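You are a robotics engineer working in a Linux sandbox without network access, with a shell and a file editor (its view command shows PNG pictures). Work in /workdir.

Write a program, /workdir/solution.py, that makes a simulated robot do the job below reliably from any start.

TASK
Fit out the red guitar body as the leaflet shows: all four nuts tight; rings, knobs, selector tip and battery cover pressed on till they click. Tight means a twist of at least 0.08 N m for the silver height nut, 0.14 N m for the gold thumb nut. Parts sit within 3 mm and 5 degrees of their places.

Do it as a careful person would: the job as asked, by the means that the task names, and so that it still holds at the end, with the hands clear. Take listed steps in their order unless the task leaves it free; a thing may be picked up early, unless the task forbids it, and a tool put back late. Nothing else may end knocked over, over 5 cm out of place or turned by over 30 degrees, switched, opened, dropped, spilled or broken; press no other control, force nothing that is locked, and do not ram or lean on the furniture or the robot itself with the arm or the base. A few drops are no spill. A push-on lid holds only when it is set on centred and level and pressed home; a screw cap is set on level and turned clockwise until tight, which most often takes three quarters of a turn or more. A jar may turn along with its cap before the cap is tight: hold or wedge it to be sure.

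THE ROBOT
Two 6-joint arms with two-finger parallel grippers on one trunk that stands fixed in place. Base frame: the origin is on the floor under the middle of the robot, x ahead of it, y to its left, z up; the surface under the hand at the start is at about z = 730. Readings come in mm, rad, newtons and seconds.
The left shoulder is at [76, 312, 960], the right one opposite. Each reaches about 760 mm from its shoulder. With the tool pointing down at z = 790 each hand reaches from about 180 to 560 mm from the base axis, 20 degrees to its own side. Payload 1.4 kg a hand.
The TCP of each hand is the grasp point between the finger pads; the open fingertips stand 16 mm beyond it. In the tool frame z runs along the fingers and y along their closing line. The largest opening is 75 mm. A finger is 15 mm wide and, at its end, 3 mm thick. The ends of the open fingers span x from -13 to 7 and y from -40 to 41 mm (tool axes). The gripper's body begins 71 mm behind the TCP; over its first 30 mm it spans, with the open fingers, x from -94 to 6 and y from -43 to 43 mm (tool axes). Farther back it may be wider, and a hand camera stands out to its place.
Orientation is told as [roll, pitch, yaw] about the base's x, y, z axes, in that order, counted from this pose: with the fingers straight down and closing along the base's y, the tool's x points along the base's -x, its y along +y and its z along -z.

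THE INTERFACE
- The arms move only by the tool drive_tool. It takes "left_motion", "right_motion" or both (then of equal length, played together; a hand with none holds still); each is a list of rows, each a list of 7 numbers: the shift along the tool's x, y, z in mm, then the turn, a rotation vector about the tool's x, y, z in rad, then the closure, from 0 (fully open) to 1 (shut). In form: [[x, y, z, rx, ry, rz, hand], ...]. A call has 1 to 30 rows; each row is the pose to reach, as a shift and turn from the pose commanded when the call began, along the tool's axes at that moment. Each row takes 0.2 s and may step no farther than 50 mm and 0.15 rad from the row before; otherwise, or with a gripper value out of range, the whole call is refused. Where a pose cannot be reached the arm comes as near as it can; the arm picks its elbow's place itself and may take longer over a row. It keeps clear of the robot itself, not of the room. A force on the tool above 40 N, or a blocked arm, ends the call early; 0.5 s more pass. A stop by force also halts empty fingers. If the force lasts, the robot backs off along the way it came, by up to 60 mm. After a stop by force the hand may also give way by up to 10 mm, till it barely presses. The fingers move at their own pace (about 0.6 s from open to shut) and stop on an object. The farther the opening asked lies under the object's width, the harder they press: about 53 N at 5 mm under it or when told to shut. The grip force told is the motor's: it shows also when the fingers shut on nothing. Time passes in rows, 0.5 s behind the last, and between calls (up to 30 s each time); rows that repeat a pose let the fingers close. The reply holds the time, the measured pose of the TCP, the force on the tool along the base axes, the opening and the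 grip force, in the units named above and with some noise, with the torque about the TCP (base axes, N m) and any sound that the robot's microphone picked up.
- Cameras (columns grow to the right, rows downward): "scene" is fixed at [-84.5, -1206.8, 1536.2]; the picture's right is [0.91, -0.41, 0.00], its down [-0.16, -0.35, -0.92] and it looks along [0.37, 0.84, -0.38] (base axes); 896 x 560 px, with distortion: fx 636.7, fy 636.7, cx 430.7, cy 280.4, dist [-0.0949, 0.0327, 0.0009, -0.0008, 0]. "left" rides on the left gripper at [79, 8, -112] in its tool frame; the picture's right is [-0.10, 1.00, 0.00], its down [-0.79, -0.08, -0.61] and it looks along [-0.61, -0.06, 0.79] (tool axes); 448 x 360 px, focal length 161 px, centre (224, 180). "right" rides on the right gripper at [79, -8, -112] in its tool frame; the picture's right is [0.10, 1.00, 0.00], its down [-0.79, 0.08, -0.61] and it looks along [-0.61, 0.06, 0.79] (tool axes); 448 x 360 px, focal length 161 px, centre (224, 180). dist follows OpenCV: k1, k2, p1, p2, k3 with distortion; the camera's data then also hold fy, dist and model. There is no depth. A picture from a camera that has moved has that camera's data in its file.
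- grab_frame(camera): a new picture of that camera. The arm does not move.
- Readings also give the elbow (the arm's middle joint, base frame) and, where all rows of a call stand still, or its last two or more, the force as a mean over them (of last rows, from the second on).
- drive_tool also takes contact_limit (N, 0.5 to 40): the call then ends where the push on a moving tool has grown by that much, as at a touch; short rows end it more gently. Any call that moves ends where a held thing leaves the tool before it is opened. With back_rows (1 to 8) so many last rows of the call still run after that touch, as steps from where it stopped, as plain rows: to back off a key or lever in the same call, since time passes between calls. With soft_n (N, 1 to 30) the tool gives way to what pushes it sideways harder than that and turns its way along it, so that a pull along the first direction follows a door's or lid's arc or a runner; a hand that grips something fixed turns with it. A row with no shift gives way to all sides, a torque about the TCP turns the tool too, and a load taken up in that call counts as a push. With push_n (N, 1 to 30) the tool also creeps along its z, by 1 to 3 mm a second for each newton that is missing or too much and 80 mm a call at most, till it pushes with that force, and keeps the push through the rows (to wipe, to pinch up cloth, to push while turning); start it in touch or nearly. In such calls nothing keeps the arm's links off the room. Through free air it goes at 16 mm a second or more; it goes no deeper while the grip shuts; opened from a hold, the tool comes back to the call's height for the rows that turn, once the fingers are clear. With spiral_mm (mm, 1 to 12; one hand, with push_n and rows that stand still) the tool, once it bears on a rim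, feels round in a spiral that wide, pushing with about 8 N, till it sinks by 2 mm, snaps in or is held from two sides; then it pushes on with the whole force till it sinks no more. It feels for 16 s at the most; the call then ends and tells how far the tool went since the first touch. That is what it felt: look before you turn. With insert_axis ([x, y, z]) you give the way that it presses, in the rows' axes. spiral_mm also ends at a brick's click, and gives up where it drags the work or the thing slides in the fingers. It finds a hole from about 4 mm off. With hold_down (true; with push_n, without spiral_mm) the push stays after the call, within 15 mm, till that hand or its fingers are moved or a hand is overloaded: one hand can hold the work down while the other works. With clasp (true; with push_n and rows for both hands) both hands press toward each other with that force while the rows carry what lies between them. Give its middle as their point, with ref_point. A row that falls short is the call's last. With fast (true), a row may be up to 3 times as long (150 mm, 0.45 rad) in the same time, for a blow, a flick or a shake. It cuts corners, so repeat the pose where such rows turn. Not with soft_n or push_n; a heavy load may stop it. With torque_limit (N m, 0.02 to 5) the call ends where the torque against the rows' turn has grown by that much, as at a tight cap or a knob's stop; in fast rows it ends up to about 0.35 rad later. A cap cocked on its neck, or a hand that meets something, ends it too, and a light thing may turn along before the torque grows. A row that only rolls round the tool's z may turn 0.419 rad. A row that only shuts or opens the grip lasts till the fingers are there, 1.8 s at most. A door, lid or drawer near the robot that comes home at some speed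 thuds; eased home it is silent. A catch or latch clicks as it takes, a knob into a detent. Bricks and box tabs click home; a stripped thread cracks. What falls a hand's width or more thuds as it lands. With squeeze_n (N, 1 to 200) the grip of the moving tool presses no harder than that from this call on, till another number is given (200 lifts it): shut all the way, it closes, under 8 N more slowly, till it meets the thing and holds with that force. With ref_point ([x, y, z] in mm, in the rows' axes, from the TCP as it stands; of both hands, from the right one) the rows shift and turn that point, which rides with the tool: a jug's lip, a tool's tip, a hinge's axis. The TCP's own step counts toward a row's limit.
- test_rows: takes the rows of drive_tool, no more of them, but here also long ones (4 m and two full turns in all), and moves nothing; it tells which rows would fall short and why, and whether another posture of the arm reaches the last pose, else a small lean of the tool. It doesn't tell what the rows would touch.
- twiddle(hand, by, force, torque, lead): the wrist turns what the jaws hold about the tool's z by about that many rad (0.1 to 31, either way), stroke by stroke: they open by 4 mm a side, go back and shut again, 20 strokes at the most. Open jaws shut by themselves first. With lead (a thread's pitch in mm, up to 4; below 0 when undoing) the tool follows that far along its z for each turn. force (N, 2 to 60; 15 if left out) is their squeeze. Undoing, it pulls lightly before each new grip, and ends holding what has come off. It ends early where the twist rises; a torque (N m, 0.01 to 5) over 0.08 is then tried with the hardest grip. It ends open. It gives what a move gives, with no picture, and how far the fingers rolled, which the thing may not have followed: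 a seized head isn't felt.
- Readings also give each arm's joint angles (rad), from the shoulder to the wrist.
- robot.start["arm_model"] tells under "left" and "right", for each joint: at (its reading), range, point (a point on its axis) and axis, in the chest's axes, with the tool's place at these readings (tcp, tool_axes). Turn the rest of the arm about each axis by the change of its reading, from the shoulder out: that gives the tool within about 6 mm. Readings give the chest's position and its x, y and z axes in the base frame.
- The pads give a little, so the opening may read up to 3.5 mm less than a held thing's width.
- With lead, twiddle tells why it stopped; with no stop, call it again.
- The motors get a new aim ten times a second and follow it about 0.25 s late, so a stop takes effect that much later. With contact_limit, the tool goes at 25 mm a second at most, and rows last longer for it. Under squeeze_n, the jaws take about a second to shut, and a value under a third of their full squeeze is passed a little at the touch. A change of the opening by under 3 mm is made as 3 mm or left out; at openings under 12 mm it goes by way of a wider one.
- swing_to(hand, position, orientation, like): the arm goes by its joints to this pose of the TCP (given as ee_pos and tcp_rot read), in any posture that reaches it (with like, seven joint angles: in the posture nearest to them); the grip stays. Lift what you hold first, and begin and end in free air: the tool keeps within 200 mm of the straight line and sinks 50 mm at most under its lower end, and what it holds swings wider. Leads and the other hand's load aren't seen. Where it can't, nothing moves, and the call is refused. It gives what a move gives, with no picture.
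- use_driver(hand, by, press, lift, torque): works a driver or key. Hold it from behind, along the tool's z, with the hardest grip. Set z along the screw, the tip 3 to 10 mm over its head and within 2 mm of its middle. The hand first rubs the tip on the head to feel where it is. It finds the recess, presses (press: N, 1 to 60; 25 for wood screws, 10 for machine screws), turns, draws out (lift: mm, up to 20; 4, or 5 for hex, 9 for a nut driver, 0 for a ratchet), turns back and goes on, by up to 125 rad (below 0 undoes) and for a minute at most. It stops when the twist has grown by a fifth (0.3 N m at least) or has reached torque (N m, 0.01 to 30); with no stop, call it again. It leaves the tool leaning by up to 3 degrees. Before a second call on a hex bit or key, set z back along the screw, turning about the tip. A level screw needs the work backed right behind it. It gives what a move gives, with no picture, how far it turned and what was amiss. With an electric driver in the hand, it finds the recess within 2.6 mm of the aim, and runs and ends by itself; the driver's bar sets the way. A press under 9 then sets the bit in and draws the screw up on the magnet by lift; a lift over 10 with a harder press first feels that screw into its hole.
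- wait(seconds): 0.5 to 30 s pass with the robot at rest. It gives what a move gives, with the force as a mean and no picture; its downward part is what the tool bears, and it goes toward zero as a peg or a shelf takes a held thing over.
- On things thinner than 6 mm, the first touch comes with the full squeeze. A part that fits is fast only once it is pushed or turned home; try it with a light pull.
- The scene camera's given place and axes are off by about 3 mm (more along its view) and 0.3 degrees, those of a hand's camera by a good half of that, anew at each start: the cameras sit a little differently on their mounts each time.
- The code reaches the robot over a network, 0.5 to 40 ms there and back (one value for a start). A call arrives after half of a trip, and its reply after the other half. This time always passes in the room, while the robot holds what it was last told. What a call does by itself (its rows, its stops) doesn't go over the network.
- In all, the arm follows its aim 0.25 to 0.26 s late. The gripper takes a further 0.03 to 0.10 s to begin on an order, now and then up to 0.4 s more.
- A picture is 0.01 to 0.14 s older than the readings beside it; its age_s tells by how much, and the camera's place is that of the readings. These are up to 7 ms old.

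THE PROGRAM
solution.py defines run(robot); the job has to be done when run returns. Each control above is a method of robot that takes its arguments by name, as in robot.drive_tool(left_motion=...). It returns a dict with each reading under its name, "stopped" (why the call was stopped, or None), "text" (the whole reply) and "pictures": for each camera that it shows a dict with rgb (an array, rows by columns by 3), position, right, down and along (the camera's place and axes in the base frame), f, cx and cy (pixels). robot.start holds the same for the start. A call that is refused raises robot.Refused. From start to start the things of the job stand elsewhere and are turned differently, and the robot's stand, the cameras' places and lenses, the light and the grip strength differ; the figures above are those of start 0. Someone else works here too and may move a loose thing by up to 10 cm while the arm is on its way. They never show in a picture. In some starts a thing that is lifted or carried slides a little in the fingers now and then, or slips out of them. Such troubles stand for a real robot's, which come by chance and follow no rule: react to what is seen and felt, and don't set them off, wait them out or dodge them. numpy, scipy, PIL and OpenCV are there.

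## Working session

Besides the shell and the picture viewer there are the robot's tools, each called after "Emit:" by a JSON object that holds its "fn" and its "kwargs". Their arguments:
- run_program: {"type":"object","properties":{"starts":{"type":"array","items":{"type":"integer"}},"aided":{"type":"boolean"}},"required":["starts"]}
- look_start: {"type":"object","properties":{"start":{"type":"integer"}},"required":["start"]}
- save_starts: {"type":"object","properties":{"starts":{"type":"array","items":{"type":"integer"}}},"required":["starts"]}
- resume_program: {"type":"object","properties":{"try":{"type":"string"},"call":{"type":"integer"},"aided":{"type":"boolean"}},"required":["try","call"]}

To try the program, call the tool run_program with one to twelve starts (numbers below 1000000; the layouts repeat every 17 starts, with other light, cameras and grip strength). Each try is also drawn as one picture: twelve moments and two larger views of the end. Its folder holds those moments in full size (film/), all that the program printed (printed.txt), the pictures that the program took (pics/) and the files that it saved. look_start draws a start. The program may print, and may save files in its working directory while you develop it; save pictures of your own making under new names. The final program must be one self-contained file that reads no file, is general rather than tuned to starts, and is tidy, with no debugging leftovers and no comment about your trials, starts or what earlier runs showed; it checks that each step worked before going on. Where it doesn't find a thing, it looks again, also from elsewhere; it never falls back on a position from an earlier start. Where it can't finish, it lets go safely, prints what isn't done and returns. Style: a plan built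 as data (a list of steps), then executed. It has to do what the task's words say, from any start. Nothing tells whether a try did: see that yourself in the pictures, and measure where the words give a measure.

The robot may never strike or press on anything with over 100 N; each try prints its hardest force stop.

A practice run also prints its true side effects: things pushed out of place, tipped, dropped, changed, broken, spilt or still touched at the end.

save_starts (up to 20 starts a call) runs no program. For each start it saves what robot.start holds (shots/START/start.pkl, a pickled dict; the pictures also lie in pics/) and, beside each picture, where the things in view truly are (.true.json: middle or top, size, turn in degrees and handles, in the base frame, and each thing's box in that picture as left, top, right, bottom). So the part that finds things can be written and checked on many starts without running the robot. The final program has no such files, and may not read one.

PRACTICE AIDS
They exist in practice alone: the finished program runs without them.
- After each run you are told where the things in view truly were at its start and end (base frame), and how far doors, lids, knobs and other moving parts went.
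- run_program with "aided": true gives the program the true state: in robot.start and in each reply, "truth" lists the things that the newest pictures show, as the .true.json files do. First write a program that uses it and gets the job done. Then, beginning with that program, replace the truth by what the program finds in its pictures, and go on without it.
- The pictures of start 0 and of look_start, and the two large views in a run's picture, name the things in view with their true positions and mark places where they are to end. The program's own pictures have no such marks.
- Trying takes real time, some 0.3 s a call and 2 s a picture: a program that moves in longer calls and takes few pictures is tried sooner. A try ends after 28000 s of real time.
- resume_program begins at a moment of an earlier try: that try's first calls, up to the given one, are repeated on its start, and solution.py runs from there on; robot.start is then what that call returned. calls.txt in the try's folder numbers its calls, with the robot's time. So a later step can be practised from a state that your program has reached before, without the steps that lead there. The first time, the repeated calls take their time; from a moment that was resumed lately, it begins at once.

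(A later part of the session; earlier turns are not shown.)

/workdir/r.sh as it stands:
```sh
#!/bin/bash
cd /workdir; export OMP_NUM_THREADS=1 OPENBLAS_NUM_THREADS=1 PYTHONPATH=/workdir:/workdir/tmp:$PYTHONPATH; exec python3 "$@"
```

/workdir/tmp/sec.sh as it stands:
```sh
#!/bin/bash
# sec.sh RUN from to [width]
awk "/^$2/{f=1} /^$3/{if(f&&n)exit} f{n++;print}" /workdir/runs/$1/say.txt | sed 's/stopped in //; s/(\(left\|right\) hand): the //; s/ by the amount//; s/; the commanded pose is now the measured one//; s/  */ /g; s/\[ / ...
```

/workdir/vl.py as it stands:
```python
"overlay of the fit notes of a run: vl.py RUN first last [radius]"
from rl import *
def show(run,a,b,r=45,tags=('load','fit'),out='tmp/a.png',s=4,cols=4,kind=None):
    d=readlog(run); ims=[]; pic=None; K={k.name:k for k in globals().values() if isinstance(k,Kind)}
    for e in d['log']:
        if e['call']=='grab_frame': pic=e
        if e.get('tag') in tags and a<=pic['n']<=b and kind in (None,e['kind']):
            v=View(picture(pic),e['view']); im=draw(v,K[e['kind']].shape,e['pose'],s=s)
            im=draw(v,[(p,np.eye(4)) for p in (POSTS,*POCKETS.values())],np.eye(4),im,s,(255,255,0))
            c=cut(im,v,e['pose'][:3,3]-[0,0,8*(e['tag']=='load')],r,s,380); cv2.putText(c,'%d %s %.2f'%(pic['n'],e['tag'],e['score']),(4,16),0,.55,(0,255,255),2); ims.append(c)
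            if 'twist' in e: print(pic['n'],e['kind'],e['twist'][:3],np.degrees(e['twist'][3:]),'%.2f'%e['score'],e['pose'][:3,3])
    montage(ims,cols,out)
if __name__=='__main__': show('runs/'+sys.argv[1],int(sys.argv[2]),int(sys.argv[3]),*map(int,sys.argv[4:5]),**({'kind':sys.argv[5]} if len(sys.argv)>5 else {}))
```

```bash
cd /workdir && tmp/sec.sh 023_start71 "height nut" "tailpiece" 140 | grep -v "load\|seen\|plan " | head -90
```

```text
height nut t 134 call 89 real 72 cpu 16
 left tilt 15 final True opening 38 miss [0.3 -1.3 -0.7]
 width 17.5 of 20.0
 fitting at tilt 15 lift 0.0
 dab 0 aim [0. 0.] top 14.5 landed [-0.7 -0.8 14.4] now [-0.8 -0.4 13.7]
 dab 1 aim [0.2 0.2] top 14.5 landed [0.6 -0.3 13.2] now [1.1 0.6 12.9]
 dab 2 aim [-0.2 0.8] top 14.5 landed [0.1 0.8 12.5] now [-0.3 1.2 12.6]
 dab 3 aim [-0.8 0.5] top 14.5 landed [-0.1 1.9 18.5] now [-2.3 -0.2 8.4]
 sink left -2.5 z 23.1 F [-2.7, 0.1, -1.7] w 17.5
 inspect 0.70 n 41 like 0.89 off [-0.4 0.1 -1.5 0.3 0.8 -0. ] true [-79.7 36.9 11. ] yaw -69.0 T 0
 strokes left tilt 30 turn 105
 turned 0.29 made 1.80 stops 0 miss [1.3 0.5 4.6] w 17.5 Tz 0.11 true [-79.7 36.9 11. ] yaw 176.0 T 0
 turned 0.58 made 1.82 stops 0 miss [-1.4 -1.8 -2.5] w 18.5 Tz 0.01 true [-79.7 36.9 10. ] yaw 73.0 T 0
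 turned 0.86 made 1.81 stops 0 miss [-0.5 -2.1 -3.7] w 18.8 Tz 0.11 true [-79.7 36.9 10. ] yaw -31.0 T 0
 turned 1.15 made 1.81 stops 0 miss [-0.8 -2.7 -1.7] w 17.8 Tz 0.07 true [-79.7 36.9 10. ] yaw -139.0 T 0
 turned 1.44 made 1.82 stops 0 miss [-2. 0.4 0.1] w 18.2 Tz 0.08 true [-79.7 36.9 10. ] yaw 118.0 T 0
 turned 1.72 made 1.75 stops 1 miss [-1.2 0.7 -1.3] w 18.8 Tz -0.1 row 18 torque grew true [-79.7 36.9 9. ] yaw 18.0 T 0
 turned 2.01 made 1.82 stops 0 miss [-0.6 -0. -2. ] w 18.2 Tz 0.07 true [-79.7 36.9 9. ] yaw -88.0 T 0
 turned 2.30 made 1.81 stops 0 miss [0. -0.5 4. ] w 17.5 Tz 0.08 true [-79.7 36.9 9. ] yaw 174.0 T 0
 turned 2.58 made 1.80 stops 0 miss [1. 0.9 0.9] w 18.5 Tz 0.08 true [-79.7 36.9 9. ] yaw 72.0 T 0
 turned 2.87 made 1.80 stops 0 miss [0.7 -1.6 0.1] w 18.8 Tz 0.1 true [-79.7 36.9 9. ] yaw -32.0 T 0
 turned 3.16 made 1.80 stops 0 miss [-0.4 -1.1 1.4] w 17.5 Tz 0.08 true [-79.7 36.9 8. ] yaw -139.0 T 0
 turned 3.44 made 1.80 stops 0 miss [-0.8 -2.2 -2.6] w 18.5 Tz 0.1 true [-79.7 36.9 8. ] yaw 119.0 T 0
 turned 3.73 made 1.81 stops 0 miss [-0.8 0.2 -0.7] w 18.8 Tz 0.08 true [-79.7 36.9 8. ] yaw 14.0 T 0
 turned 4.02 made 1.82 stops 0 miss [0. -1.1 0.2] w 17.5 Tz 0.12 true [-79.7 36.9 8. ] yaw -95.0 T 0
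 turned 4.31 made 1.82 stops 0 miss [-0.3 -1. 0.7] w 18.5 Tz 0.06 true [-80.7 36.9 7. ] yaw 162.0 T 0
 turned 4.60 made 1.81 stops 0 miss [-0.1 1.2 0.5] w 18.8 Tz 0.09 true [-79.7 36.9 7. ] yaw 58.0 T 0
 turned 4.88 made 1.80 stops 0 miss [0.8 0.4 2.4] w 17.5 Tz 0.1 true [-79.7 36.9 7. ] yaw -51.0 T 0
 turned 5.17 made 1.81 stops 0 miss [-0.2 -0.8 -0.3] w 18.5 Tz 0.08 true [-79.7 36.9 7. ] yaw -153.0 T 0
 turned 5.46 made 1.81 stops 0 miss [-0.5 -0.2 1.6] w 18.8 Tz 0.12 true [-79.7 36.9 6. ] yaw 102.0 T 0
 turned 5.75 made 1.80 stops 0 miss [-0.8 -1. -1.3] w 17.5 Tz 0.13 true [-80.7 36.9 6. ] yaw -4.0 T 0
 turned 5.97 made 1.42 stops 1 miss [-0.2 0.2 0.9] w 17.8 Tz -0.07 row 16 torque grew true [-80.7 36.9 6. ] yaw -69.0 T 0
 turned 6.20 made 1.40 stops 1 miss [-0.8 -1.5 -1.2] w 17.8 Tz -0.1 row 16 torque grew true [-80.7 36.9 6. ] yaw -69.0 T 0
 turned 6.48 made 1.79 stops 0 miss [-0.3 0.1 0.8] w 18.8 Tz 0.28 true [-80.7 36.9 6. ] yaw -69.0 T 0
 turned 6.63 made 0.91 stops 1 miss [2.1 1.6 4.9] w 0.0 Tz -0.06 row 10 held thing left the tool; true [-80.7 35.9 6. ] yaw -69.0 T 0
 turned 6.85 made 1.39 stops 1 miss [-0.6 0.3 0.6] w 17.8 Tz -0.1 row 16 torque grew true [-80.7 35.9 6. ] yaw -69.0 T 0
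 turned 7.07 made 1.41 stops 1 miss [0.3 -0.8 -1.3] w 17.8 Tz -0.11 row 16 torque grew true [-80.7 35.9 6. ] yaw -69.0 T 0
 turned 7.30 made 1.40 stops 1 miss [-1.2 0.5 -1.3] w 17.8 Tz -0.12 row 16 torque grew true [-80.7 35.9 6. ] yaw -69.0 T 0
 turned 7.46 made 1.03 stops 1 miss [-0.3 0.8 2.7] w 0.0 Tz -0.04 row 11 held thing left the tool; true [-80.7 35.9 6. ] yaw -69.0 T 0
 turned 7.68 made 1.39 stops 1 miss [-1.6 -0.4 -1.4] w 17.8 Tz -0.14 row 16 torque grew true [-80.7 35.9 6. ] yaw -69.0 T 0
 turned 7.85 made 1.07 stops 1 miss [1.7 1.1 3.9] w 0.0 Tz 0.0 row 12 held thing left the tool; true [-80.7 35.9 6. ] yaw -69.0 T 0
 turned 8.02 made 1.06 stops 1 miss [1.1 0.9 3.5] w 0.0 Tz -0.09 row 12 held thing left the tool; true [-80.7 35.9 6. ] yaw -69.0 T 0
 turned 8.24 made 1.39 stops 1 miss [-0.7 -0. -0.9] w 17.8 Tz -0.09 row 16 torque grew true [-80.7 35.9 6. ] yaw -69.0 T 0
 turned 8.28 made 0.27 stops 2 miss [0.5 0.5 5.2] w 4.3 Tz -0.04 row 4 held thing left the tool; true [-80.7 35.9 6. ] yaw -69.0 T 0
 inspect 0.68 n 54 like 0.10 off [0.4 -0.2 -0.1 2.2 1. -0. ] true [-80.7 35.9 6. ] yaw -69.0 T 0
height nut t 862 call 403 real 460 cpu 24
 left tilt 0 final True opening 38 miss [0.6 -0.2 -0.8]
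 width 18.8 of 20.0
 fitting at tilt 1 lift 0.0
 dab 0 aim [0. 0.] top 14.5 landed [0.6 1.9 18. ] now [-1. 4.3 14.5]
 dab 1 aim [0. 0.] top 14.5 landed [0.5 0.3 13.8] now [-1.2 0.2 6.8]
 sink left -1.9 z 21.4 F [3.9, -1.5, -0.7] w 18.8
 inspect 0.65 n 48 like 0.77 off [-0.7 0.7 -1. -0.7 -0.4 0. ] true [-80.7 -38.1 11. ] yaw 92.0 T 0
 strokes left tilt 8 turn 180
 turned 0.50 made 3.12 stops 0 miss [-0.7 0.5 1.5] w 18.2 Tz 0.07 true [-80.7 -38.1 10. ] yaw -89.0 T 0
 turned 0.99 made 3.12 stops 0 miss [0.9 0.7 2.4] w 17.8 Tz 0.03 true [-80.7 -38.1 10. ] yaw 86.0 T 0
 turned 1.49 made 3.11 stops 0 miss [1.7 2.8 5. ] w 17.5 Tz 0.06 true [-80.7 -37.1 10. ] yaw -95.0 T 0
 turned 1.98 made 3.11 stops 0 miss [1.1 2.3 6.4] w 17.5 Tz 0.05 true [-80.7 -37.1 9. ] yaw 85.0 T 0
 turned 2.48 made 3.12 stops 0 miss [0.5 1.3 2.5] w 17.5 Tz 0.04 true [-80.7 -37.1 9. ] yaw -96.0 T 0
 turned 2.97 made 3.12 stops 0 miss [-0.4 0.4 0.9] w 17.5 Tz 0.04 true [-80.7 -37.1 8. ] yaw 85.0 T 0
 turned 3.47 made 3.12 stops 0 miss [-0.2 -2.7 -1.5] w 17.8 Tz 0.09 true [-80.7 -37.1 8. ] yaw -95.0 T 0
 turned 3.97 made 3.11 stops 0 miss [-0.7 1.3 3.1] w 17.5 Tz 0.07 true [-80.7 -37.1 8. ] yaw 85.0 T 0
 turned 4.46 made 3.11 stops 0 miss [-1.2 -0. -3.4] w 17.5 Tz 0.14 true [-80.7 -38.1 7. ] yaw -94.0 T 0
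 turned 4.84 made 2.40 stops 1 miss [0.2 -2.3 -3.1] w 17.8 Tz -0.11 row 24 torque grew true [-80.7 -37.1 7. ] yaw 127.0 T 0
 turned 5.34 made 3.13 stops 0 miss [0.8 -0.1 1.3] w 17.5 Tz 0.04 true [-80.7 -37.1 7. ] yaw -52.0 T 0
 turned 5.84 made 3.12 stops 0 miss [-1.2 0.7 0. ] w 17.5 Tz 0.03 true [-80.7 -38.1 6. ] yaw 129.0 T 0
 turned 6.16 made 2.03 stops 1 miss [-1.1 1.1 0.2] w 0.0 Tz -0.02 row 21 held thing left the tool; true [-81.7 -37.1 6. ] yaw 92.0 T 0
 turned 6.17 made 0.04 stops 2 miss [0.6 0.3 2.1] w 18.5 Tz -0.16 row 4 torque grew true [-81.7 -37.1 6. ] yaw 92.0 T 0
 inspect 0.64 n 49 like 0.79 off [-0.8 -0. 0. -1.7 -1.2 -0. ] true [-81.7 -37.1 6. ] yaw 92.0 T 0
```

```bash
cd /workdir && for r in 023_start71; do tmp/sec.sh $r "thumb nut" "silver" 150 | grep -v "load\|seen\|plan " | awk '!/turned [0-4]\./' | sed 's/ true \[/ [/; s/miss //; s/stops //; s/turned //' | head -70; done
```

```text
thumb nut t 1442 call 652 real 766 cpu 45
 left tilt 8 final True opening 39 [-0.3 -0.4 -0.5]
 width 19.5 of 21.0
 fitting at tilt 6 lift 0.0
 dab 0 aim [3.2 3.2] top 3.2 landed [3.1 3.3 2.1] now [3. 3.1 1.7]
 dab 1 aim [0. 0.] top 1.7 landed [0.6 -0.4 2.4] now [0.9 -0.5 2.2]
 dab 2 aim [-0.5 0.2] top 2.2 landed [0.9 -0.4 2.1] now [-0.7 -0.8 -2.6]
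 sink left 0.0 z 38.0 F [0.8, 0.0, 4.6] w 19.5
 inspect 0.69 n 57 like 0.24 off [0. 0.7 0.6 0.2 0.3 0. ] [-128.7 40.9 28. ] yaw -127.0 T 0
 strokes left tilt 30 turn 135
 5.08 made 2.34 0 [0.3 1.1 4.4] w 18.5 Tz 0.09 [-128.7 40.9 23. ] yaw -157.0 T 0
 5.46 made 2.34 0 [-0. 0.5 2.9] w 18.5 Tz 0.1 [-128.7 40.9 22. ] yaw 68.0 T 0
 5.82 made 2.30 1 [-0.5 -1.3 -1.2] w 18.8 Tz -0.12 row 23 torque grew [-128.7 40.9 22. ] yaw -64.0 T 0
 6.05 made 1.41 1 [-0.8 0. 0.5] w 18.5 Tz -0.17 row 15 torque grew [-128.7 40.9 22. ] yaw -146.0 T 0
 6.31 made 1.64 1 [-1.3 0.8 -0.3] w 18.8 Tz -0.09 row 19 torque grew [-128.7 40.9 22. ] yaw -158.0 T 0
 6.68 made 2.34 0 [0.1 -1. -2. ] w 19.1 Tz 0.08 [-128.7 40.9 22. ] yaw -163.0 T 0
 6.96 made 1.76 1 [-0.9 2. 0.9] w 18.8 Tz -0.07 row 20 torque grew [-128.7 40.9 22. ] yaw -164.0 T 0
 7.12 made 1.04 1 [0.2 -1.2 -3.9] w 0.0 Tz -0.05 row 12 held thing left the tool; [-128.7 40.9 22. ] yaw 173.0 T 0
 7.29 made 1.07 1 [1.6 2. 4.7] w 0.0 Tz -0.08 row 12 held thing left the tool; [-128.7 40.9 22. ] yaw 173.0 T 0
 7.50 made 1.32 1 [-0.5 1.2 3.4] w 0.0 Tz -0.02 row 14 held thing left the tool; [-128.7 40.9 22. ] yaw 173.0 T 0
 7.72 made 1.36 1 [0.2 0.2 0.4] w 18.8 Tz -0.08 row 16 torque grew [-128.7 40.9 22. ] yaw 173.0 T 0
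 7.95 made 1.43 1 [-0.2 1.6 0.9] w 19.1 Tz -0.13 row 17 torque grew [-128.7 40.9 22. ] yaw 173.0 T 0
 8.20 made 1.61 1 [-0.9 -0.9 -1.7] w 18.8 Tz -0.01 row 18 torque grew [-128.7 40.9 22. ] yaw 159.0 T 0
 8.46 made 1.60 1 [-0.6 0.5 0.1] w 18.8 Tz -0.12 row 19 torque grew [-128.7 40.9 22. ] yaw 159.0 T 0
 8.70 made 1.49 1 [-0.2 0.9 1.1] w 0.0 Tz -0.05 row 16 held thing left the tool; [-128.7 40.9 22. ] yaw 159.0 T 0
 8.95 made 1.62 1 [0.7 1.5 0.7] w 18.5 Tz -0.11 row 19 torque grew [-128.7 40.9 22. ] yaw 158.0 T 0
 9.18 made 1.40 1 [-0.8 0.6 -2.5] w 18.8 Tz -0.08 row 16 torque grew [-128.7 40.9 22. ] yaw 126.0 T 0
 TROUBLE the thumb nut did not come tight | row 16 torque grew asked
 inspect 0.73 n 53 like 0.25 off [0. -0.1 -0.3 1.7 -0.7 -0. ] [-128.7 40.9 22. ] yaw 126.0 T 0
 strokes left tilt 30 turn 105
 9.32 made 0.91 1 [-0.6 1.2 0. ] w 18.5 Tz -0.05 row 12 torque grew [-128.7 40.9 22. ] yaw 126.0 T 0
 9.47 made 0.90 1 [0.7 0.4 2. ] w 18.5 Tz -0.1 row 12 torque grew [-128.7 40.9 22. ] yaw 126.0 T 0
 9.60 made 0.87 1 [-0.6 0. 0.7] w 18.8 Tz -0.01 row 12 torque grew [-128.7 40.9 22. ] yaw 126.0 T 0
 9.75 made 0.93 1 [-0. -0.2 1.9] w 18.5 Tz -0.03 row 12 torque grew [-128.7 40.9 22. ] yaw 126.0 T 0
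 9.89 made 0.88 1 [-0.4 1.3 1.4] w 18.5 Tz -0.1 row 11 torque grew [-128.7 40.9 22. ] yaw 126.0 T 0
 10.04 made 0.90 1 [-0.5 -0.3 1. ] w 18.5 Tz -0.08 row 12 torque grew [-128.7 40.9 22. ] yaw 126.0 T 0
 10.18 made 0.93 1 [0. 0.3 -0.5] w 18.8 Tz -0.09 row 12 torque grew [-128.7 40.9 22. ] yaw 125.0 T 0
 10.34 made 0.96 1 [0.2 -0.1 2.4] w 18.5 Tz -0.03 row 12 torque grew [-128.7 40.9 22. ] yaw 125.0 T 0
 10.49 made 0.94 1 [1. -1.6 -1.5] w 18.5 Tz -0.35 row 11 torque grew [-128.7 40.9 22. ] yaw 120.0 T 0
 10.65 made 1.06 1 [0.4 0.3 3.1] w 18.5 Tz -0.09 row 13 torque grew [-128.7 40.9 22. ] yaw 120.0 T 0
 10.81 made 1.00 1 [-0.4 0.7 1.3] w 18.5 Tz -0.04 row 13 torque grew [-128.7 40.9 22. ] yaw 120.0 T 0
 10.97 made 1.00 1 [-0.1 -0.1 1.6] w 18.5 Tz -0.1 row 12 torque grew [-128.7 40.9 22. ] yaw 120.0 T 0
 11.13 made 1.00 1 [-0.9 -0.6 0.8] w 18.5 Tz 0.03 row 13 torque grew [-128.7 40.9 22. ] yaw 120.0 T 0
 11.29 made 0.99 1 [-1.2 0.6 1.8] w 18.5 Tz -0.12 row 12 torque grew [-128.7 40.9 22. ] yaw 120.0 T 0
 11.45 made 0.98 1 [-0.3 -0.5 1. ] w 18.8 Tz -0.11 row 12 torque grew [-128.7 40.9 22. ] yaw 120.0 T 0
 11.61 made 1.06 1 [0.2 0.7 3.4] w 18.5 Tz -0.11 row 13 torque grew [-128.7 40.9 22. ] yaw 120.0 T 0
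 11.78 made 1.03 1 [0.1 -1.4 -1.6] w 18.8 Tz -0.04 row 12 torque grew [-128.7 40.9 22. ] yaw 118.0 T 0
 11.88 made 0.66 1 [1. 2.3 4.1] w 0.0 Tz -0.04 row 8 held thing left the tool; [-128.7 40.9 22. ] yaw 118.0 T 0
 12.06 made 1.13 1 [0.7 0.9 2. ] w 18.8 Tz -0.03 row 13 torque grew [-128.7 40.9 22. ] yaw 118.0 T 0
 12.22 made 0.98 1 [-0.4 1.4 2.7] w 0.0 Tz -0.04 row 11 held thing left the tool; [-128.7 40.9 22. ] yaw 118.0 T 0
 12.38 made 0.99 1 [-0.7 -1.4 -0.4] w 18.5 Tz -0.1 row 12 torque grew [-128.7 40.9 22. ] yaw 118.0 T 0
 12.54 made 1.02 1 [-0. -0.1 0.6] w 18.5 Tz -0.1 row 12 torque grew [-128.7 40.9 22. ] yaw 118.0 T 0
 12.70 made 1.04 1 [-0.1 1.1 1.7] w 18.5 Tz -0.05 row 13 torque grew [-128.7 40.9 22. ] yaw 118.0 T 0
 12.85 made 0.94 1 [1.3 1.2 2.9] w 0.0 Tz -0.05 row 10 held thing left the tool; [-128.7 40.9 22. ] yaw 118.0 T 0
 13.02 made 1.04 1 [-0.6 0.2 1.9] w 18.5 Tz -0.09 row 13 torque grew [-128.7 40.9 22. ] yaw 118.0 T 0
 13.19 made 1.09 1 [0.4 1.1 2.5] w 18.8 Tz -0.06 row 13 torque grew [-128.7 40.9 22. ] yaw 118.0 T 0
 13.36 made 1.03 1 [0.1 0.4 1.5] w 18.5 Tz -0.09 row 12 torque grew [-128.7 40.9 22. ] yaw 118.0 T 0
 13.52 made 1.01 1 [-1. -1.3 -0.3] w 18.8 Tz -0.08 row 12 torque grew [-128.7 40.9 22. ] yaw 118.0 T 0
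 13.68 made 1.03 1 [-0.7 0.3 1.3] w 18.5 Tz -0.09 row 13 torque grew [-128.7 40.9 22. ] yaw 118.0 T 0
 13.85 made 1.07 1 [-0.3 0. 3.2] w 18.5 Tz -0.12 row 13 torque grew [-128.7 40.9 22. ] yaw 118.0 T 0
 13.95 made 0.64 1 [-0.3 1.6 3.7] w 0.0 Tz 0.06 row 8 held thing left the tool; [-128.7 39.9 22. ] yaw 118.0 T 0
 14.12 made 1.04 1 [-0.8 0.2 1.9] w 18.5 Tz -0.04 row 12 torque grew [-128.7 39.9 22. ] yaw 118.0 T 0
 14.23 made 0.71 1 [0.5 0.5 2.6] w 0.0 Tz -0.06 row 8 held thing left the tool; [-128.7 39.9 22. ] yaw 118.0 T 0
 14.40 made 1.04 1 [0.1 1.8 3.3] w 18.5 Tz -0.04 row 13 torque grew [-128.7 39.9 22. ] yaw 118.0 T 0
 14.52 made 0.76 1 [-0.3 1.2 4.1] w 0.0 Tz -0.02 row 9 held thing left the tool; [-128.7 39.9 22. ] yaw 118.0 T 0
 14.68 made 1.01 1 [0.9 0.4 1.6] w 18.8 Tz -0.05 row 12 torque grew [-128.7 39.9 22. ] yaw 118.0 T 0
 TROUBLE the thumb nut did not come tight | row 12 torque grew asked
 inspect 0.72 n 56 like 0.26 off [-0.3 -0. -0.2 2.2 1.3 -0. ] [-128.7 39.9 22. ] yaw 118.0 T 0
 strokes left tilt 53 turn 120
 14.88 made 1.26 1 [-0.5 -2.9 -2.7] w 0.0 Tz -0.03 row 14 held thing left the tool; [-126.7 44.9 22. ] yaw 116.0 T 0
```

```bash
cd /workdir && for d in runs/017_* runs/018_*; do echo $d $(stat -c %y $d/log.pkl | cut -c12-19) $(stat -c %y $d/calls.txt | cut -c12-19) $(ls -tr $d/pics | head -1) $(stat -c %y $d/pics/$(ls -tr $d/pics | head -1) | cut -c12-19) $(tail -1 $d/calls.txt | cut -c1-40); done; nproc; free -g | head -2; df -h /workdir | tail -1; du -sh runs data
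```

```text
runs/017_start19 18:20:24 00:00:00 155_right.png 00:00:00 128 229.4 s drive_tool
runs/017_start20 18:20:16 00:00:00 149_right.png 00:00:00 123 215.0 s drive_tool
runs/017_start21 18:20:29 00:00:00 148_right.png 00:00:00 123 201.7 s drive_tool
runs/017_start25 18:20:27 00:00:00 162_right.png 00:00:00 136 242.7 s drive_tool
runs/017_start26 18:20:20 00:00:00 153_right.png 00:00:00 128 221.9 s drive_tool
runs/017_start27 18:20:35 00:00:00 152_right.png 00:00:00 127 218.5 s drive_tool
runs/017_start28 18:20:01 00:00:00 161_right.png 00:00:00 134 220.0 s drive_tool
runs/017_start29 18:20:04 00:00:00 156_right.png 00:00:00 129 237.3 s drive_tool
runs/017_start30 18:20:44 00:00:00 162_right.png 00:00:00 135 241.1 s drive_tool
runs/017_start31 18:20:07 00:00:00 156_right.png 00:00:00 131 237.1 s drive_tool
runs/017_start32 18:20:40 00:00:00 155_right.png 00:00:00 129 233.1 s drive_tool
runs/017_start33 18:20:00 00:00:00 154_right.png 00:00:00 127 227.0 s drive_tool
runs/018_start43 18:42:22 00:00:00 687_left.png 00:00:00 632 1182.8 s drive_tool
runs/018_start46 18:54:59 00:00:00 997_left.png 00:00:00 1098 1984.5 s drive_tool
runs/018_start48 18:46:35 00:00:00 791_right.png 00:00:00 815 1683.2 s drive_tool
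runs/018_start49 18:44:42 00:00:00 787_right.png 00:00:00 725 1443.0 s grab_frame
runs/018_start50 18:41:46 00:00:00 626_right.png 00:00:00 568 1136.0 s grab_frame
2
               total        used        free      shared  buff/cache   available
Mem:               3           0           3           0           0           3
/dev/vda        252G  5.4G   76G   7% /
3.2G	runs
722M	data
```

```bash
cd /workdir && tmp/sec.sh 023_start75 "height nut" "tailpiece" 150 | grep -v "load\|seen\|plan " | sed 's/ true \[/ [/; s/miss //; s/stops //; s/turned //' | awk '/made/{n++; if(n%4!=1 && !/left the/)next} {print}' | head -75
```

```text
height nut t 132 call 89 real 78 cpu 16
 left tilt 30 final True opening 38 [0.5 0.7 -0.1]
 width 18.0 of 20.0
 fitting at tilt 31 lift 0.0
 dab 0 aim [0. 0.] top 14.5 landed [1.4 0.3 19.9] now [0.6 0.4 19.4]
 dab 1 aim [-0.2 0. ] top 16.5 landed [0.6 -0. 18.9] now [0.9 -0.7 18.3]
 dab 2 aim [-0.5 0. ] top 18.3 landed [-0.9 1.5 20. ] now [-0.2 0.4 19.1]
 dab 3 aim [-0.5 -0.5] top 19.1 landed [-0.5 -0.1 19.6] now [0.9 -1.2 18.3]
 dab 4 aim [-0.2 -1. ] top 19.1 landed [-0.3 -0.7 19.1] now [0.3 -1.5 17.8]
 dab 5 aim [0.2 1.2] top 19.1 landed [0.3 1.4 20.3] now [0.1 0.9 18.7]
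 dab 6 aim [0.2 -1.5] top 19.1 landed [0.7 -1. 19.5] now [0.3 -1.7 18.2]
 dab 7 aim [-1.5 -0.2] top 19.1 landed [-1.2 -0.1 20. ] now [-1.1 -1.6 17.4]
 dab 8 aim [-0.5 -1.8] top 19.1 landed [1.2 -1.6 19. ] now [0.7 -2.3 17.7]
 dab 9 aim [-1. -1.5] top 19.1 landed [-0.9 -1.6 19.3] now [-1.3 -4.5 14. ]
 sink left 11.5 z 31.8 F [-3.1, 3.0, 4.7] w 17.2
 sink left 10.5 z 30.7 F [-5.0, 1.1, 5.0] w 17.2
 sink left 9.7 z 30.0 F [-2.2, 0.1, 7.1] w 17.2
 sink left 8.7 z 29.0 F [-1.7, 1.8, 8.5] w 17.2
 TROUBLE the height nut stuck on its way in | 
 put at [-78. -156. -36.] tilt 54 slant 4 lift 2.2 [0.3 1.2 1.5]
 left tilt 30 final True opening 35 [0.3 -0.6 -0.4]
 width 18.8 of 20.0
 fitting at tilt 31 lift 0.0
 dab 0 aim [0. 0.] top 14.5 landed [0.3 0.2 15.3] now [0.8 0.1 14.9]
 dab 1 aim [-0.5 -0.2] top 14.9 landed [-0. 0.4 19.7] now [-0.5 -3.4 14.5]
 dab 2 aim [-0.5 -0.8] top 14.9 landed [0.7 -0.8 17.3] now [-1. -1.8 14.2]
 dab 3 aim [-1. -0.5] top 14.9 landed [0.3 0.4 20.7] now [-0.9 -5.2 14.1]
 dab 4 aim [-1. -0.5] top 14.9 landed [-0.2 0. 19.6] now [-2. -3. 14.5]
 dab 5 aim [-1.2 -0.8] top 14.9 landed [0.6 -0.2 20.7] now [-1.3 -3.9 14.4]
 dab 6 aim [-1.2 -0.8] top 14.9 landed [0.5 -1.2 14.2] now [0.7 -2.4 6. ]
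 sink left 0.0 z 25.3 F [4.2, -0.7, -0.1] w 18.8
 inspect 0.57 n 53 like 0.53 off [-0.2 -0.4 0.3 6.3 -0.8 -0.1] [-79.6 36.9 11. ] yaw -47.0 T 0
 inspect 0.60 n 106 like 0.68 off [-0.3 -0.7 0.6 7.3 -0.4 -0.1] [-79.6 36.9 11. ] yaw -47.0 T 0
 inspect 0.57 n 148 like 0.65 off [-0.1 0.3 -0.3 8.4 -1.1 -0.1] [-79.6 36.9 11. ] yaw -47.0 T 0
 poke at [-79.9 42.4 15.5] left tilt 39
 inspect 0.55 n 53 like -0.07 off [0.1 0.1 -0.4 1.4 4.2 0.1] [-79.6 36.9 11. ] yaw -47.0 T 0
 strokes left tilt 45 turn 105
 0.29 made 1.81 0 [0.5 -0.1 0.6] w 17.6 Tz 0.1 [-79.6 36.9 11. ] yaw -142.0 T 0
 TROUBLE the height nut was not between the fingers | 
 inspect 0.54 n 42 like -0.39 off [-0.8 0.1 -0.1 0.1 -4.8 -0.1] [-78.6 36.9 10. ] yaw -101.0 T 0
 inspect 0.56 n 95 like 0.25 off [-0.7 0.6 -0.2 0.1 -6.1 -0.1] [-78.6 36.9 10. ] yaw -101.0 T 0
 inspect 0.58 n 138 like 0.33 off [-0.4 1. -0.5 2.3 -7.9 0. ] [-78.6 36.9 10. ] yaw -101.0 T 0
 strokes left tilt 45 turn 90
 1.40 made 1.57 0 [1.2 1.8 4.9] w 17.2 Tz 0.07 [-78.6 36.9 10. ] yaw 170.0 T 0
 2.39 made 1.55 0 [1.1 1. 4.8] w 17.2 Tz 0.07 [-79.6 36.9 9. ] yaw 175.0 T 0
 3.38 made 1.56 0 [0.1 0.1 2.6] w 17.2 Tz 0.09 [-78.6 36.9 8. ] yaw 173.0 T 0
 4.37 made 1.55 0 [0.1 1.7 4.9] w 17.2 Tz 0.09 [-78.6 36.9 7. ] yaw 174.0 T 0
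 5.36 made 1.56 0 [0.8 0.7 2.8] w 17.2 Tz 0.07 [-79.6 36.9 7. ] yaw 175.0 T 0
 6.11 made 0.79 1 [-0.5 -0.2 0.6] w 18.0 Tz -0.04 row 11 torque grew [-79.6 36.9 6. ] yaw -47.0 T 0
 6.77 made 0.82 1 [1.1 0.8 2.9] w 17.6 Tz -0.01 row 11 torque grew [-79.6 36.9 6. ] yaw -47.0 T 0
 7.55 made 1.53 0 [0.2 -0.1 1.3] w 17.6 Tz 0.52 [-79.6 36.9 6. ] yaw -47.0 T 0
 8.09 made 1.03 1 [0.1 0.8 3. ] w 4.0 Tz -0.11 row 12 torque grew [-79.6 36.9 6. ] yaw -47.0 T 0
 8.59 made 0.79 1 [0.2 -0.4 1.1] w 18.0 Tz 0.0 row 11 torque grew [-79.6 36.9 6. ] yaw -47.0 T 0
 9.21 made 0.80 1 [0.4 -1. 0.6] w 18.0 Tz -0.08 row 11 torque grew [-79.6 36.9 6. ] yaw -47.0 T 0
 TROUBLE the height nut did not come tight | row 11 torque grew asked
 inspect 0.46 n 42 like -0.18 off [0.1 0.4 2.1 -0.5 -0.9 -0. ] [-80.6 36.9 6. ] yaw -47.0 T 0
 strokes left tilt 45 turn 75
 9.69 made 0.99 1 [-0.5 0.4 2.7] w 4.0 Tz -0.09 row 11 held thing left the tool; [-79.6 36.9 6. ] yaw -47.0 T 0
 9.89 made 1.27 0 [1.1 0.1 1.3] w 17.6 Tz 0.5 [-79.6 36.9 6. ] yaw -47.0 T 0
 10.64 made 1.28 0 [-1. -0.2 1.2] w 17.6 Tz 0.49 [-79.6 36.9 6. ] yaw -47.0 T 0
 11.02 made 1.08 1 [0.9 0.6 2.9] w 4.0 Tz -0.1 row 12 held thing left the tool; [-79.6 37.9 6. ] yaw -47.0 T 0
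 11.42 made 1.27 0 [-0.6 0.1 1.1] w 17.6 Tz 0.47 [-79.6 37.9 6. ] yaw -47.0 T 0
 12.23 made 1.27 0 [0.2 0.7 2.4] w 17.6 Tz 0.47 [-79.6 37.9 6. ] yaw -47.0 T 0
 13.04 made 1.28 0 [-0.5 0.6 2.3] w 17.6 Tz 0.48 [-79.6 37.9 6. ] yaw -47.0 T 0
 13.85 made 1.27 0 [-0.5 -0.5 1.7] w 17.6 Tz 0.44 [-79.6 37.9 6. ] yaw -47.0 T 0
 14.20 made 0.92 1 [0.8 1.5 4.2] w 4.0 Tz -0.08 row 10 held thing left the tool; [-79.6 37.9 6. ] yaw -47.0 T 0
 14.60 made 1.27 0 [-0.8 -0.6 1.2] w 17.6 Tz 0.46 [-79.6 37.9 6. ] yaw -47.0 T 0
 15.41 made 1.27 0 [-0.7 0.3 1.5] w 17.6 Tz 0.47 [-79.6 37.9 6. ] yaw -47.0 T 0
 16.16 made 0.87 1 [0.7 0.9 3. ] w 4.0 Tz -0.13 row 10 torque grew [-79.6 37.9 6. ] yaw -47.0 T 0
 16.52 made 0.97 1 [0.6 1. 3.1] w 4.0 Tz -0.07 row 11 held thing left the tool; [-78.6 37.9 6. ] yaw -47.0 T 0
 16.92 made 1.27 0 [0.3 -0.2 1.3] w 17.6 Tz 0.47 [-78.6 37.9 6. ] yaw -47.0 T 0
 17.27 made 0.94 1 [-0.1 -0.1 3.7] w 4.0 Tz -0.14 row 10 held thing left the tool; [-78.6 37.9 6. ] yaw -47.0 T 0
 17.42 made 0.95 1 [-0.6 1.1 2.3] w 3.6 Tz -0.12 row 10 held thing left the tool; [-79.6 37.9 6. ] yaw -47.0 T 0
 17.63 made 1.27 0 [-0.2 -0.8 0.8] w 17.6 Tz 0.5 [-79.6 37.9 6. ] yaw -47.0 T 0
 18.44 made 1.27 0 [-1. -0.7 1.5] w 17.6 Tz 0.47 [-79.6 37.9 6. ] yaw -47.0 T 0
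```

```bash
cd /workdir && cat tmp/v2.py tmp/v3.py tmp/v4.py; cat tmp/rl.py rl.py 2>/dev/null | head -30; tmp/sec.sh 023_start71 "knob" "end" 130 | head -42
```

```text
"v2.py RUN r n n n ... : raw crops and overlays at these grab_frame calls (nearest following)"
from vl import *
run=sys.argv[1]; r=int(sys.argv[2]); want=list(map(int,sys.argv[3:])); d=readlog('runs/'+run); K={k.name:k for k in KINDS}; ims=[]; raw=[]; pic=None; cur=None
for e in d['log']:
    if e['call']=='grab_frame':
        pic=e; cur=None
    if e.get('tag') in ('load','fit') and (cur is not None or want and pic['n']>=want[0]):
        v=View(picture(pic),e['view']); s=5
        if cur is None:
            want.pop(0); cur=draw(v,[(p,np.eye(4)) for p in (POSTS,*POCKETS.values())],np.eye(4),None,s,(255,255,0)); at=e['pose'][:3,3]-[0,0,8*(e['tag']=='load')]
            raw.append(cut(cv2.resize(v.rgb[...,::-1],None,fx=s,fy=s,interpolation=cv2.INTER_CUBIC),v,at,r,s,400)); ims.append(None)
        cur=draw(v,K[e['kind']].shape,e['pose'],cur,s); ims[-1]=cut(cur,v,at,r,s,400); cv2.putText(ims[-1],'%d %s'%(pic['n'],e['kind']),(4,16),0,.55,(0,255,255),2)
montage(raw+ims,len(raw),'tmp/a.png')
"v3.py RUN text : call numbers of say lines"
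import sys,pickle
d=pickle.load(open(f'runs/{sys.argv[1]}/log.pkl','rb')); n=0; a,b=(int(x) for x in sys.argv[3:5]) if len(sys.argv)>3 else (0,99999)
for e in d['log']:
    if e['call']!='note': n=e['n']
    if e.get('tag')=='say' and sys.argv[2] in e['text'] and a<=n<=b: print(n,e['text'][:110])
"v4.py RUN a b name [name2]: true place of a thing after each call"
import sys,pickle,numpy as np
d=pickle.load(open(f'runs/{sys.argv[1]}/log.pkl','rb')); a,b=int(sys.argv[2]),int(sys.argv[3]); n=0; ref=None
for e in d['log']:
    if e['call']!='note': n=e['n']
    if not a<=n<=b: continue
    if e.get('tag')=='say' and not e['text'].startswith(('    load','    base')): print('      ',e['text'][:100])
    if e['call']=='drive_tool':
        r=e['reply']; s='left' if 'left_motion' in e['args'] else 'right'; tcp=np.array(r[s+'_ee_pos']); out=[]
        for name in sys.argv[4:]:
            ts=[t for t in r.get('truth') or [] if name in t['name']]
            if ts: t=min(ts,key=lambda t:np.linalg.norm(np.array(t['centre'])-tcp)); out.append('%s y%d T%s'%([int(x) for x in t['centre']],t['yaw'],t.get('tilt')))
        print(n,len(e['args'][s+'_motion']),*out,'tcp',tcp,'F',r[s+'_ft_force'],r[s+'_width'])
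"read run logs"
from lib import *
def readlog(path):
    D=pickle.load(open(path+'/log.pkl','rb'))
    return D
def picture(e):
    p=dict(next(iter(e['reply']['pictures'].values()))); p['rgb']=cv2.imdecode(p['rgb'],1); return p
def geos(d):
    G={}
    for side,old in d['geo'].items():
        g=Geometry(d['start'],side); g.__dict__.update(old); G[side]=g
    return G
def pose_at(G,e,side): return G[side].tool(G[side].chain.inverse(read_pose(e['reply'],side)))
knob t 4397 call 1999 real 2561 cpu 329
 seen [1.59] [0.78] [205.4 -16. -27.5] T0 err [0.1 1.1 0.5] trueT 0
 plan 2.1 take 1.0 onward 1.1 stops 0
 seen [1.54, 1.38] [0.78, 0.83] [205.6 -16. -27.5] T0 err [0.3 1.1 0.5] trueT 0
 right tilt 0 final True opening 39 miss [-0.8 2.8 2.9]
 TROUBLE the fingers did not get round the knob | 
 seen [1.54] [0.79] [204.6 -16.2 -27.5] T0 err [-0.8 0.9 0.5] trueT 0
 plan 2.1 take 1.0 onward 1.1 stops 0
 seen [1.53, 1.37] [0.79, 0.8] [204.5 -16.4 -27.5] T0 err [-0.8 0.7 0.5] trueT 0
 right tilt 0 final True opening 39 miss [0.3 0.3 0.5]
 width 18.8 of 21.0
 load 0.73 value 0.98 gain -0.02 moved 2.4 err [-1.7 0.3 -0.5] trueT 0
 fitting at tilt 1 lift 0.0
 load 0.76 value 0.45 gain 0.03 moved 0.3 err [4.5 -2.6 -1.2] trueT 1
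 base 0.69 [-92.2 -83. 2.6]
 load 0.72 value 0.36 gain 0.05 moved 0.2 err [4.8 -3.2 -1.5] trueT 1
 base 0.70 [-91.6 -82.9 2.7]
 dab 0 aim [0. 0.] top 12.0 landed [-1. -0.8 13.2] now [-0.1 -0.3 8.2]
 load 0.70 value 0.42 gain 0.02 moved 0.1 err [4.7 -3.3 -1.6] trueT 1
 base 0.68 [-91.5 -82.8 2.8]
 dab 1 aim [0.2 0.2] top 12.0 landed [-1.6 1.4 14.3] now [-0.9 -0.4 8.6]
 load 0.73 value 0.45 gain 0.03 moved 0.1 err [5.1 -2.6 -1.7] trueT 1
 base 0.68 [-91.6 -83. 2.6]
 dab 2 aim [0.2 0.2] top 12.0 landed [-0.2 0.4 13.8] now [0.7 -1.9 8.6]
 load 0.75 value 0.43 gain 0.03 moved 0.1 err [4.5 -2.5 -0.8] trueT 2
 base 0.69 [-91.7 -83. 2.7]
 dab 3 aim [0.8 -0.2] top 12.0 landed [1.4 -1.3 8.7] now [0.8 -2. 8.1]
 load 0.73 value 0.53 gain 0.03 moved 0.1 err [5.3 -2.1 -0.6] trueT 2
 base 0.72 [-91.7 -82.9 2.6]
 dab 4 aim [0.5 0.2] top 12.0 landed [0.7 -0.2 11.6] now [3.7 -3.7 8.6]
 load 0.74 value 0.49 gain 0.02 moved 0.2 err [5.4 -2.5 -0.7] trueT 3
 base 0.69 [-91.9 -82.9 2.6]
 dab 5 aim [0.5 1. ] top 12.0 landed [0.7 0. 10.2] now [1.2 -0.6 8.5]
 load 0.76 value 0.53 gain 0.01 moved 0.1 err [4.9 -2.3 -1.2] trueT 4
 base 0.69 [-91.7 -82.8 2.8]
 dab 6 aim [0.2 1.2] top 12.0 landed [0.4 0.7 14.3] now [0.6 -0.7 8.7]
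 load 0.79 value 0.53 gain 0.02 moved 0.1 err [4.4 -3.2 -0.7] trueT 4
 base 0.69 [-91.9 -83. 2.7]
 dab 7 aim [-0.5 -1.2] top 12.0 landed [-0.4 -2. 13.7] now [3.9 -5.5 8.6]
 load 0.79 value 0.52 gain 0.02 moved 0.1 err [5.3 -2.6 -0.9] trueT 4
 base 0.68 [-92.6 -83.3 2. ]
 dab 8 aim [-1.2 0. ] top 12.0 landed [-0.6 -1.1 10.1] now [0.3 -2.7 9.1]
```

```bash
cd /workdir && tmp/sec.sh 023_start71 "knob" "end" 130 | grep -v "load\|base" | tail -32;  tmp/sec.sh 023_start64 "knob" "end" 130 | grep -v "load\|base\|seen\|plan" | awk '/dab (1?[5-9]|1[0-4]|2[0-3]) /{next}{print}'; python3 tmp/v3.py 023_start71 "dab" 1999 2080
```

```text
 inspect 0.75 n 184 like 0.81 off [1.4 -0.4 3. -0.3 -1.2 -0. ] true [-69.7 -81.1 15. ] yaw 104.0 T 0
 inspect 0.71 n 289 like 0.87 off [1.2 -0.7 2.2 -1.4 -0.8 -0. ] true [-69.7 -81.1 15. ] yaw 104.0 T 0
knob t 4995 call 2286 real 2934 cpu 352
 seen [1.67] [0.81] [-132.4 -158.4 -27.3] T4 err [0.2 -0.3 0.7] trueT 0
 plan 8.5 take 1.0 onward 1.1 stops 63
 seen [1.64, 1.37] [0.79, 0.83] [-132.2 -158.8 -24.1] T2 err [0.4 -0.7 3.9] trueT 0
 plan 8.3 take 0.9 onward 1.1 stops 63
 seen [1.58, 1.4, 1.43] [0.79, 0.83, 0.88] [-132.3 -158.9 -24.6] T2 err [0.4 -0.8 3.4] trueT 0
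 left tilt 2 final False opening 39 miss [-0.3 0.3 -1.2]
 width 19.8 of 21.0
 put at [-234. -120. -36.] tilt 0 slant 0 lift 0.0 miss [0.3 0.8 2. ]
 seen [1.77] [0.79] [-234.6 -118.8 -27.5] T3 err [0. -0.7 0.5] trueT 0
 plan 13.4 take 1.0 onward 1.1 stops 63
 seen [1.62, 1.52] [0.77, 0.84] [-234.5 -118.7 -27.5] T0 err [0.1 -0.6 0.5] trueT 0
 left tilt 0 final False opening 39 miss [-0.5 0.4 0. ]
 width 19.1 of 21.0
 put at [-234. -120. -36.] tilt 1 slant 0 lift 0.0 miss [0.2 1.6 0.2]
 seen [1.64] [0.76] [-233.6 -116.9 -27.5] T0 err [0.1 -0.8 0.5] trueT 0
 plan 2.1 take 1.0 onward 1.1 stops 0
 seen [1.59, 1.54] [0.76, 0.83] [-233.1 -117. -27.5] T0 err [0.5 -0.9 0.5] trueT 0
 left tilt 0 final True opening 39 miss [0.1 -0.2 -0.3]
 width 19.5 of 21.0
 fitting at tilt 1 lift 0.0
 dab 0 aim [0. 0.] top 12.0 landed [-0.2 -1.2 12.6] now [-2.2 -2.1 4.9]
 sink left 2.4 z 26.5 F [4.1, -1.4, 1.2] w 19.5
 sink left 1.9 z 26.0 F [-4.1, 2.1, 2.7] w 19.5
 sink left 1.4 z 25.6 F [-4.1, 2.0, 4.8] w 19.5
 press 12 z 24.4 F [-0.4, -0.3, 8.7] w 19.5
 heard: snap | stops so far: 2
 press 18 z 22.9 F [-2.1, 0.7, 14.9] w 19.5
 inspect 0.80 n 86 like 0.87 off [-1. -0.7 3.4 -1.4 -0.7 -0. ] true [-125.7 -79.1 15. ] yaw 22.0 T 0
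 inspect 0.77 n 191 like 0.97 off [-1.9 -0.1 1.2 -2.4 -1.6 -0. ] true [-125.7 -79.1 15. ] yaw 22.0 T 0
knob t 3568 call 1682 real 2050 cpu 241
 right tilt 0 final True opening 39 miss [-0.1 0.3 -0.3]
 width 19.8 of 21.0
 fitting at tilt 1 lift 0.0
 dab 0 aim [0. 0.] top 12.0 landed [-1.4 -0.1 14.6] now [-1. 0.2 10.8]
 dab 1 aim [0.2 0. ] top 12.0 landed [-0.7 -0.8 14.1] now [-1.5 -1.4 10.3]
 dab 2 aim [0.5 0.2] top 12.0 landed [-0. -0.1 14. ] now [1.7 -2. 10.4]
 dab 3 aim [0.8 0.5] top 12.0 landed [0.9 1. 14.1] now [2. -1.4 10.5]
 dab 4 aim [1. -0.5] top 12.0 landed [0.9 -1. 13.7] now [3.2 -2.4 10.8]
 TROUBLE the knob did not go in | 
 put at [-78. -156. -36.] tilt 4 slant 0 lift 0.3 miss [-0.6 1.3 2.8]
 right tilt 0 final True opening 39 miss [0.4 0. -0.8]
 width 18.9 of 21.0
 fitting at tilt 1 lift 0.0
 dab 0 aim [0. 0.] top 12.0 landed [0.2 0.2 12.5] now [1.4 -1. 5.8]
 sink left 3.1 z 26.5 F [5.1, 5.0, 0.5] w 18.9
 sink left 1.9 z 25.4 F [0.0, -0.5, 2.4] w 18.9
 sink left 1.4 z 24.9 F [-4.0, -5.3, 4.5] w 18.9
 press 12 z 23.6 F [-1.3, -1.5, 8.5] w 18.9
 heard: snap | stops so far: 1
 press 18 z 21.9 F [3.0, 3.5, 16.2] w 18.9
 inspect 0.75 n 88 like 0.68 off [0.5 -0.1 2.7 -1.4 1.7 0. ] true [-66.7 -84.1 15. ] yaw -168.0 T 0
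 inspect 0.75 n 193 like 0.89 off [0.3 -0.2 3.6 -1.3 -1.4 0. ] true [-66.7 -84.1 15. ] yaw -168.0 T 0
 inspect 0.70 n 288 like 0.81 off [0.5 -0.4 3. -1.9 -1.4 0. ] true [-66.7 -84.1 15. ] yaw -168.0 T 0
knob t 4053 call 1925 real 2390 cpu 259
 left tilt 0 final True opening 39 miss [-0.4 -1.2 0.2]
 width 19.2 of 21.0
 fitting at tilt 0 lift 0.0
 dab 0 aim [0. 0.] top 12.0 landed [0.1 -1.1 10.1] now [-0.1 -1.4 5.7]
 sink left 0.2 z 25.9 F [0.1, -0.4, 0.9] w 19.2
 press 12 z 23.7 F [-2.0, 0.6, 8.5] w 19.2
 press 18 z 22.8 F [-1.5, 0.4, 13.5] w 19.2
 heard: snap | stops so far: 1
 press 24 z 20.8 F [2.7, -1.8, 19.3] w 19.2
 inspect 0.73 n 89 like 0.95 off [-0.4 0.1 2.8 -0.8 0. 0. ] true [-121.7 -85.1 15. ] yaw 32.0 T 0
 inspect 0.66 n 196 like 0.93 off [0.7 -0.2 0. -1.4 1. -0. ] true [-121.7 -85.1 15. ] yaw 32.0 T 0
2038   dab 0 aim [0. 0.] top 12.0 landed [-1.  -0.8 13.2] now [-0.1 -0.3  8.2]
2047   dab 1 aim [0.2 0.2] top 12.0 landed [-1.6  1.4 14.3] now [-0.9 -0.4  8.6]
2056   dab 2 aim [0.2 0.2] top 12.0 landed [-0.2  0.4 13.8] now [ 0.7 -1.9  8.6]
2064   dab 3 aim [ 0.8 -0.2] top 12.0 landed [ 1.4 -1.3  8.7] now [ 0.8 -2.   8.1]
2070   dab 4 aim [0.5 0.2] top 12.0 landed [ 0.7 -0.2 11.6] now [ 3.7 -3.7  8.6]
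2077   dab 5 aim [0.5 1. ] top 12.0 landed [ 0.7  0.  10.2] now [ 1.2 -0.6  8.5]
```

```bash
cd /workdir && ./r.sh tmp/v2.py 023_start71 34 2030 2039 2240 && python3 tmp/v3.py 023_start71 "dab" 2200 2290; python3 tmp/v4.py 023_start71 2034 2040 knob plate "red" | cut -c1-200
```

```text
2200   dab 20 aim [2.2 1. ] top 12.0 landed [ 1.9  0.8 16.4] now [ 5.6 -4.7  8.6]
2206   dab 21 aim [-2.2 -1. ] top 12.0 landed [-2.3 -0.6 14.3] now [-1.1 -0.3  9.2]
2215   dab 22 aim [ 0.5 -2.2] top 12.0 landed [ 0.8 -3.1 14.4] now [ 3.1 -4.6  8.9]
2221   dab 23 aim [-1.5 -2.2] top 12.0 landed [-2.2 -0.7 15.1] now [-0.5 -3.6  8.9]
2260   dab 0 aim [0. 0.] top 12.0 landed [-2.1  0.6 16.5] now [ 1.7 -1.7 11.9]
2268   dab 1 aim [0. 0.] top 12.0 landed [-1.4  1.6 15.8] now [2.5 1.1 2.6]
2034 10 [433, 67, 814] y-7 T2 [436, 91, 780] y-92 T0 tcp [426.7  78.  828.6] F [5.0, 6.1, 0.3] 18.8
2035 10 [433, 67, 815] y-7 T2 [436, 91, 780] y-92 T0 tcp [427.2  77.5 829.5] F [-5.0, -4.5, -1.0] 18.8
2036 4 [433, 67, 810] y-7 T1 [436, 91, 780] y-92 T0 tcp [426.2  77.  823.9] F [-0.3, 0.3, 2.1] 18.8
2037 12 [432, 66, 806] y-7 T1 [436, 91, 780] y-92 T0 tcp [425.3  76.2 819.1] F [-4.1, -4.8, 1.8] 18.8
2038 12 [433, 66, 806] y-7 T1 [436, 91, 780] y-92 T0 tcp [426.2  76.5 818.9] F [4.4, 4.8, 6.4] 18.8
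         dab 0 aim [0. 0.] top 12.0 landed [-1.  -0.8 13.2] now [-0.1 -0.3  8.2]
2039 6 [435, 68, 820] y-7 T1 [436, 91, 780] y-92 T0 tcp [428.4  78.1 834.8] F [-2.2, -2.4, -2.2] 18.8
```

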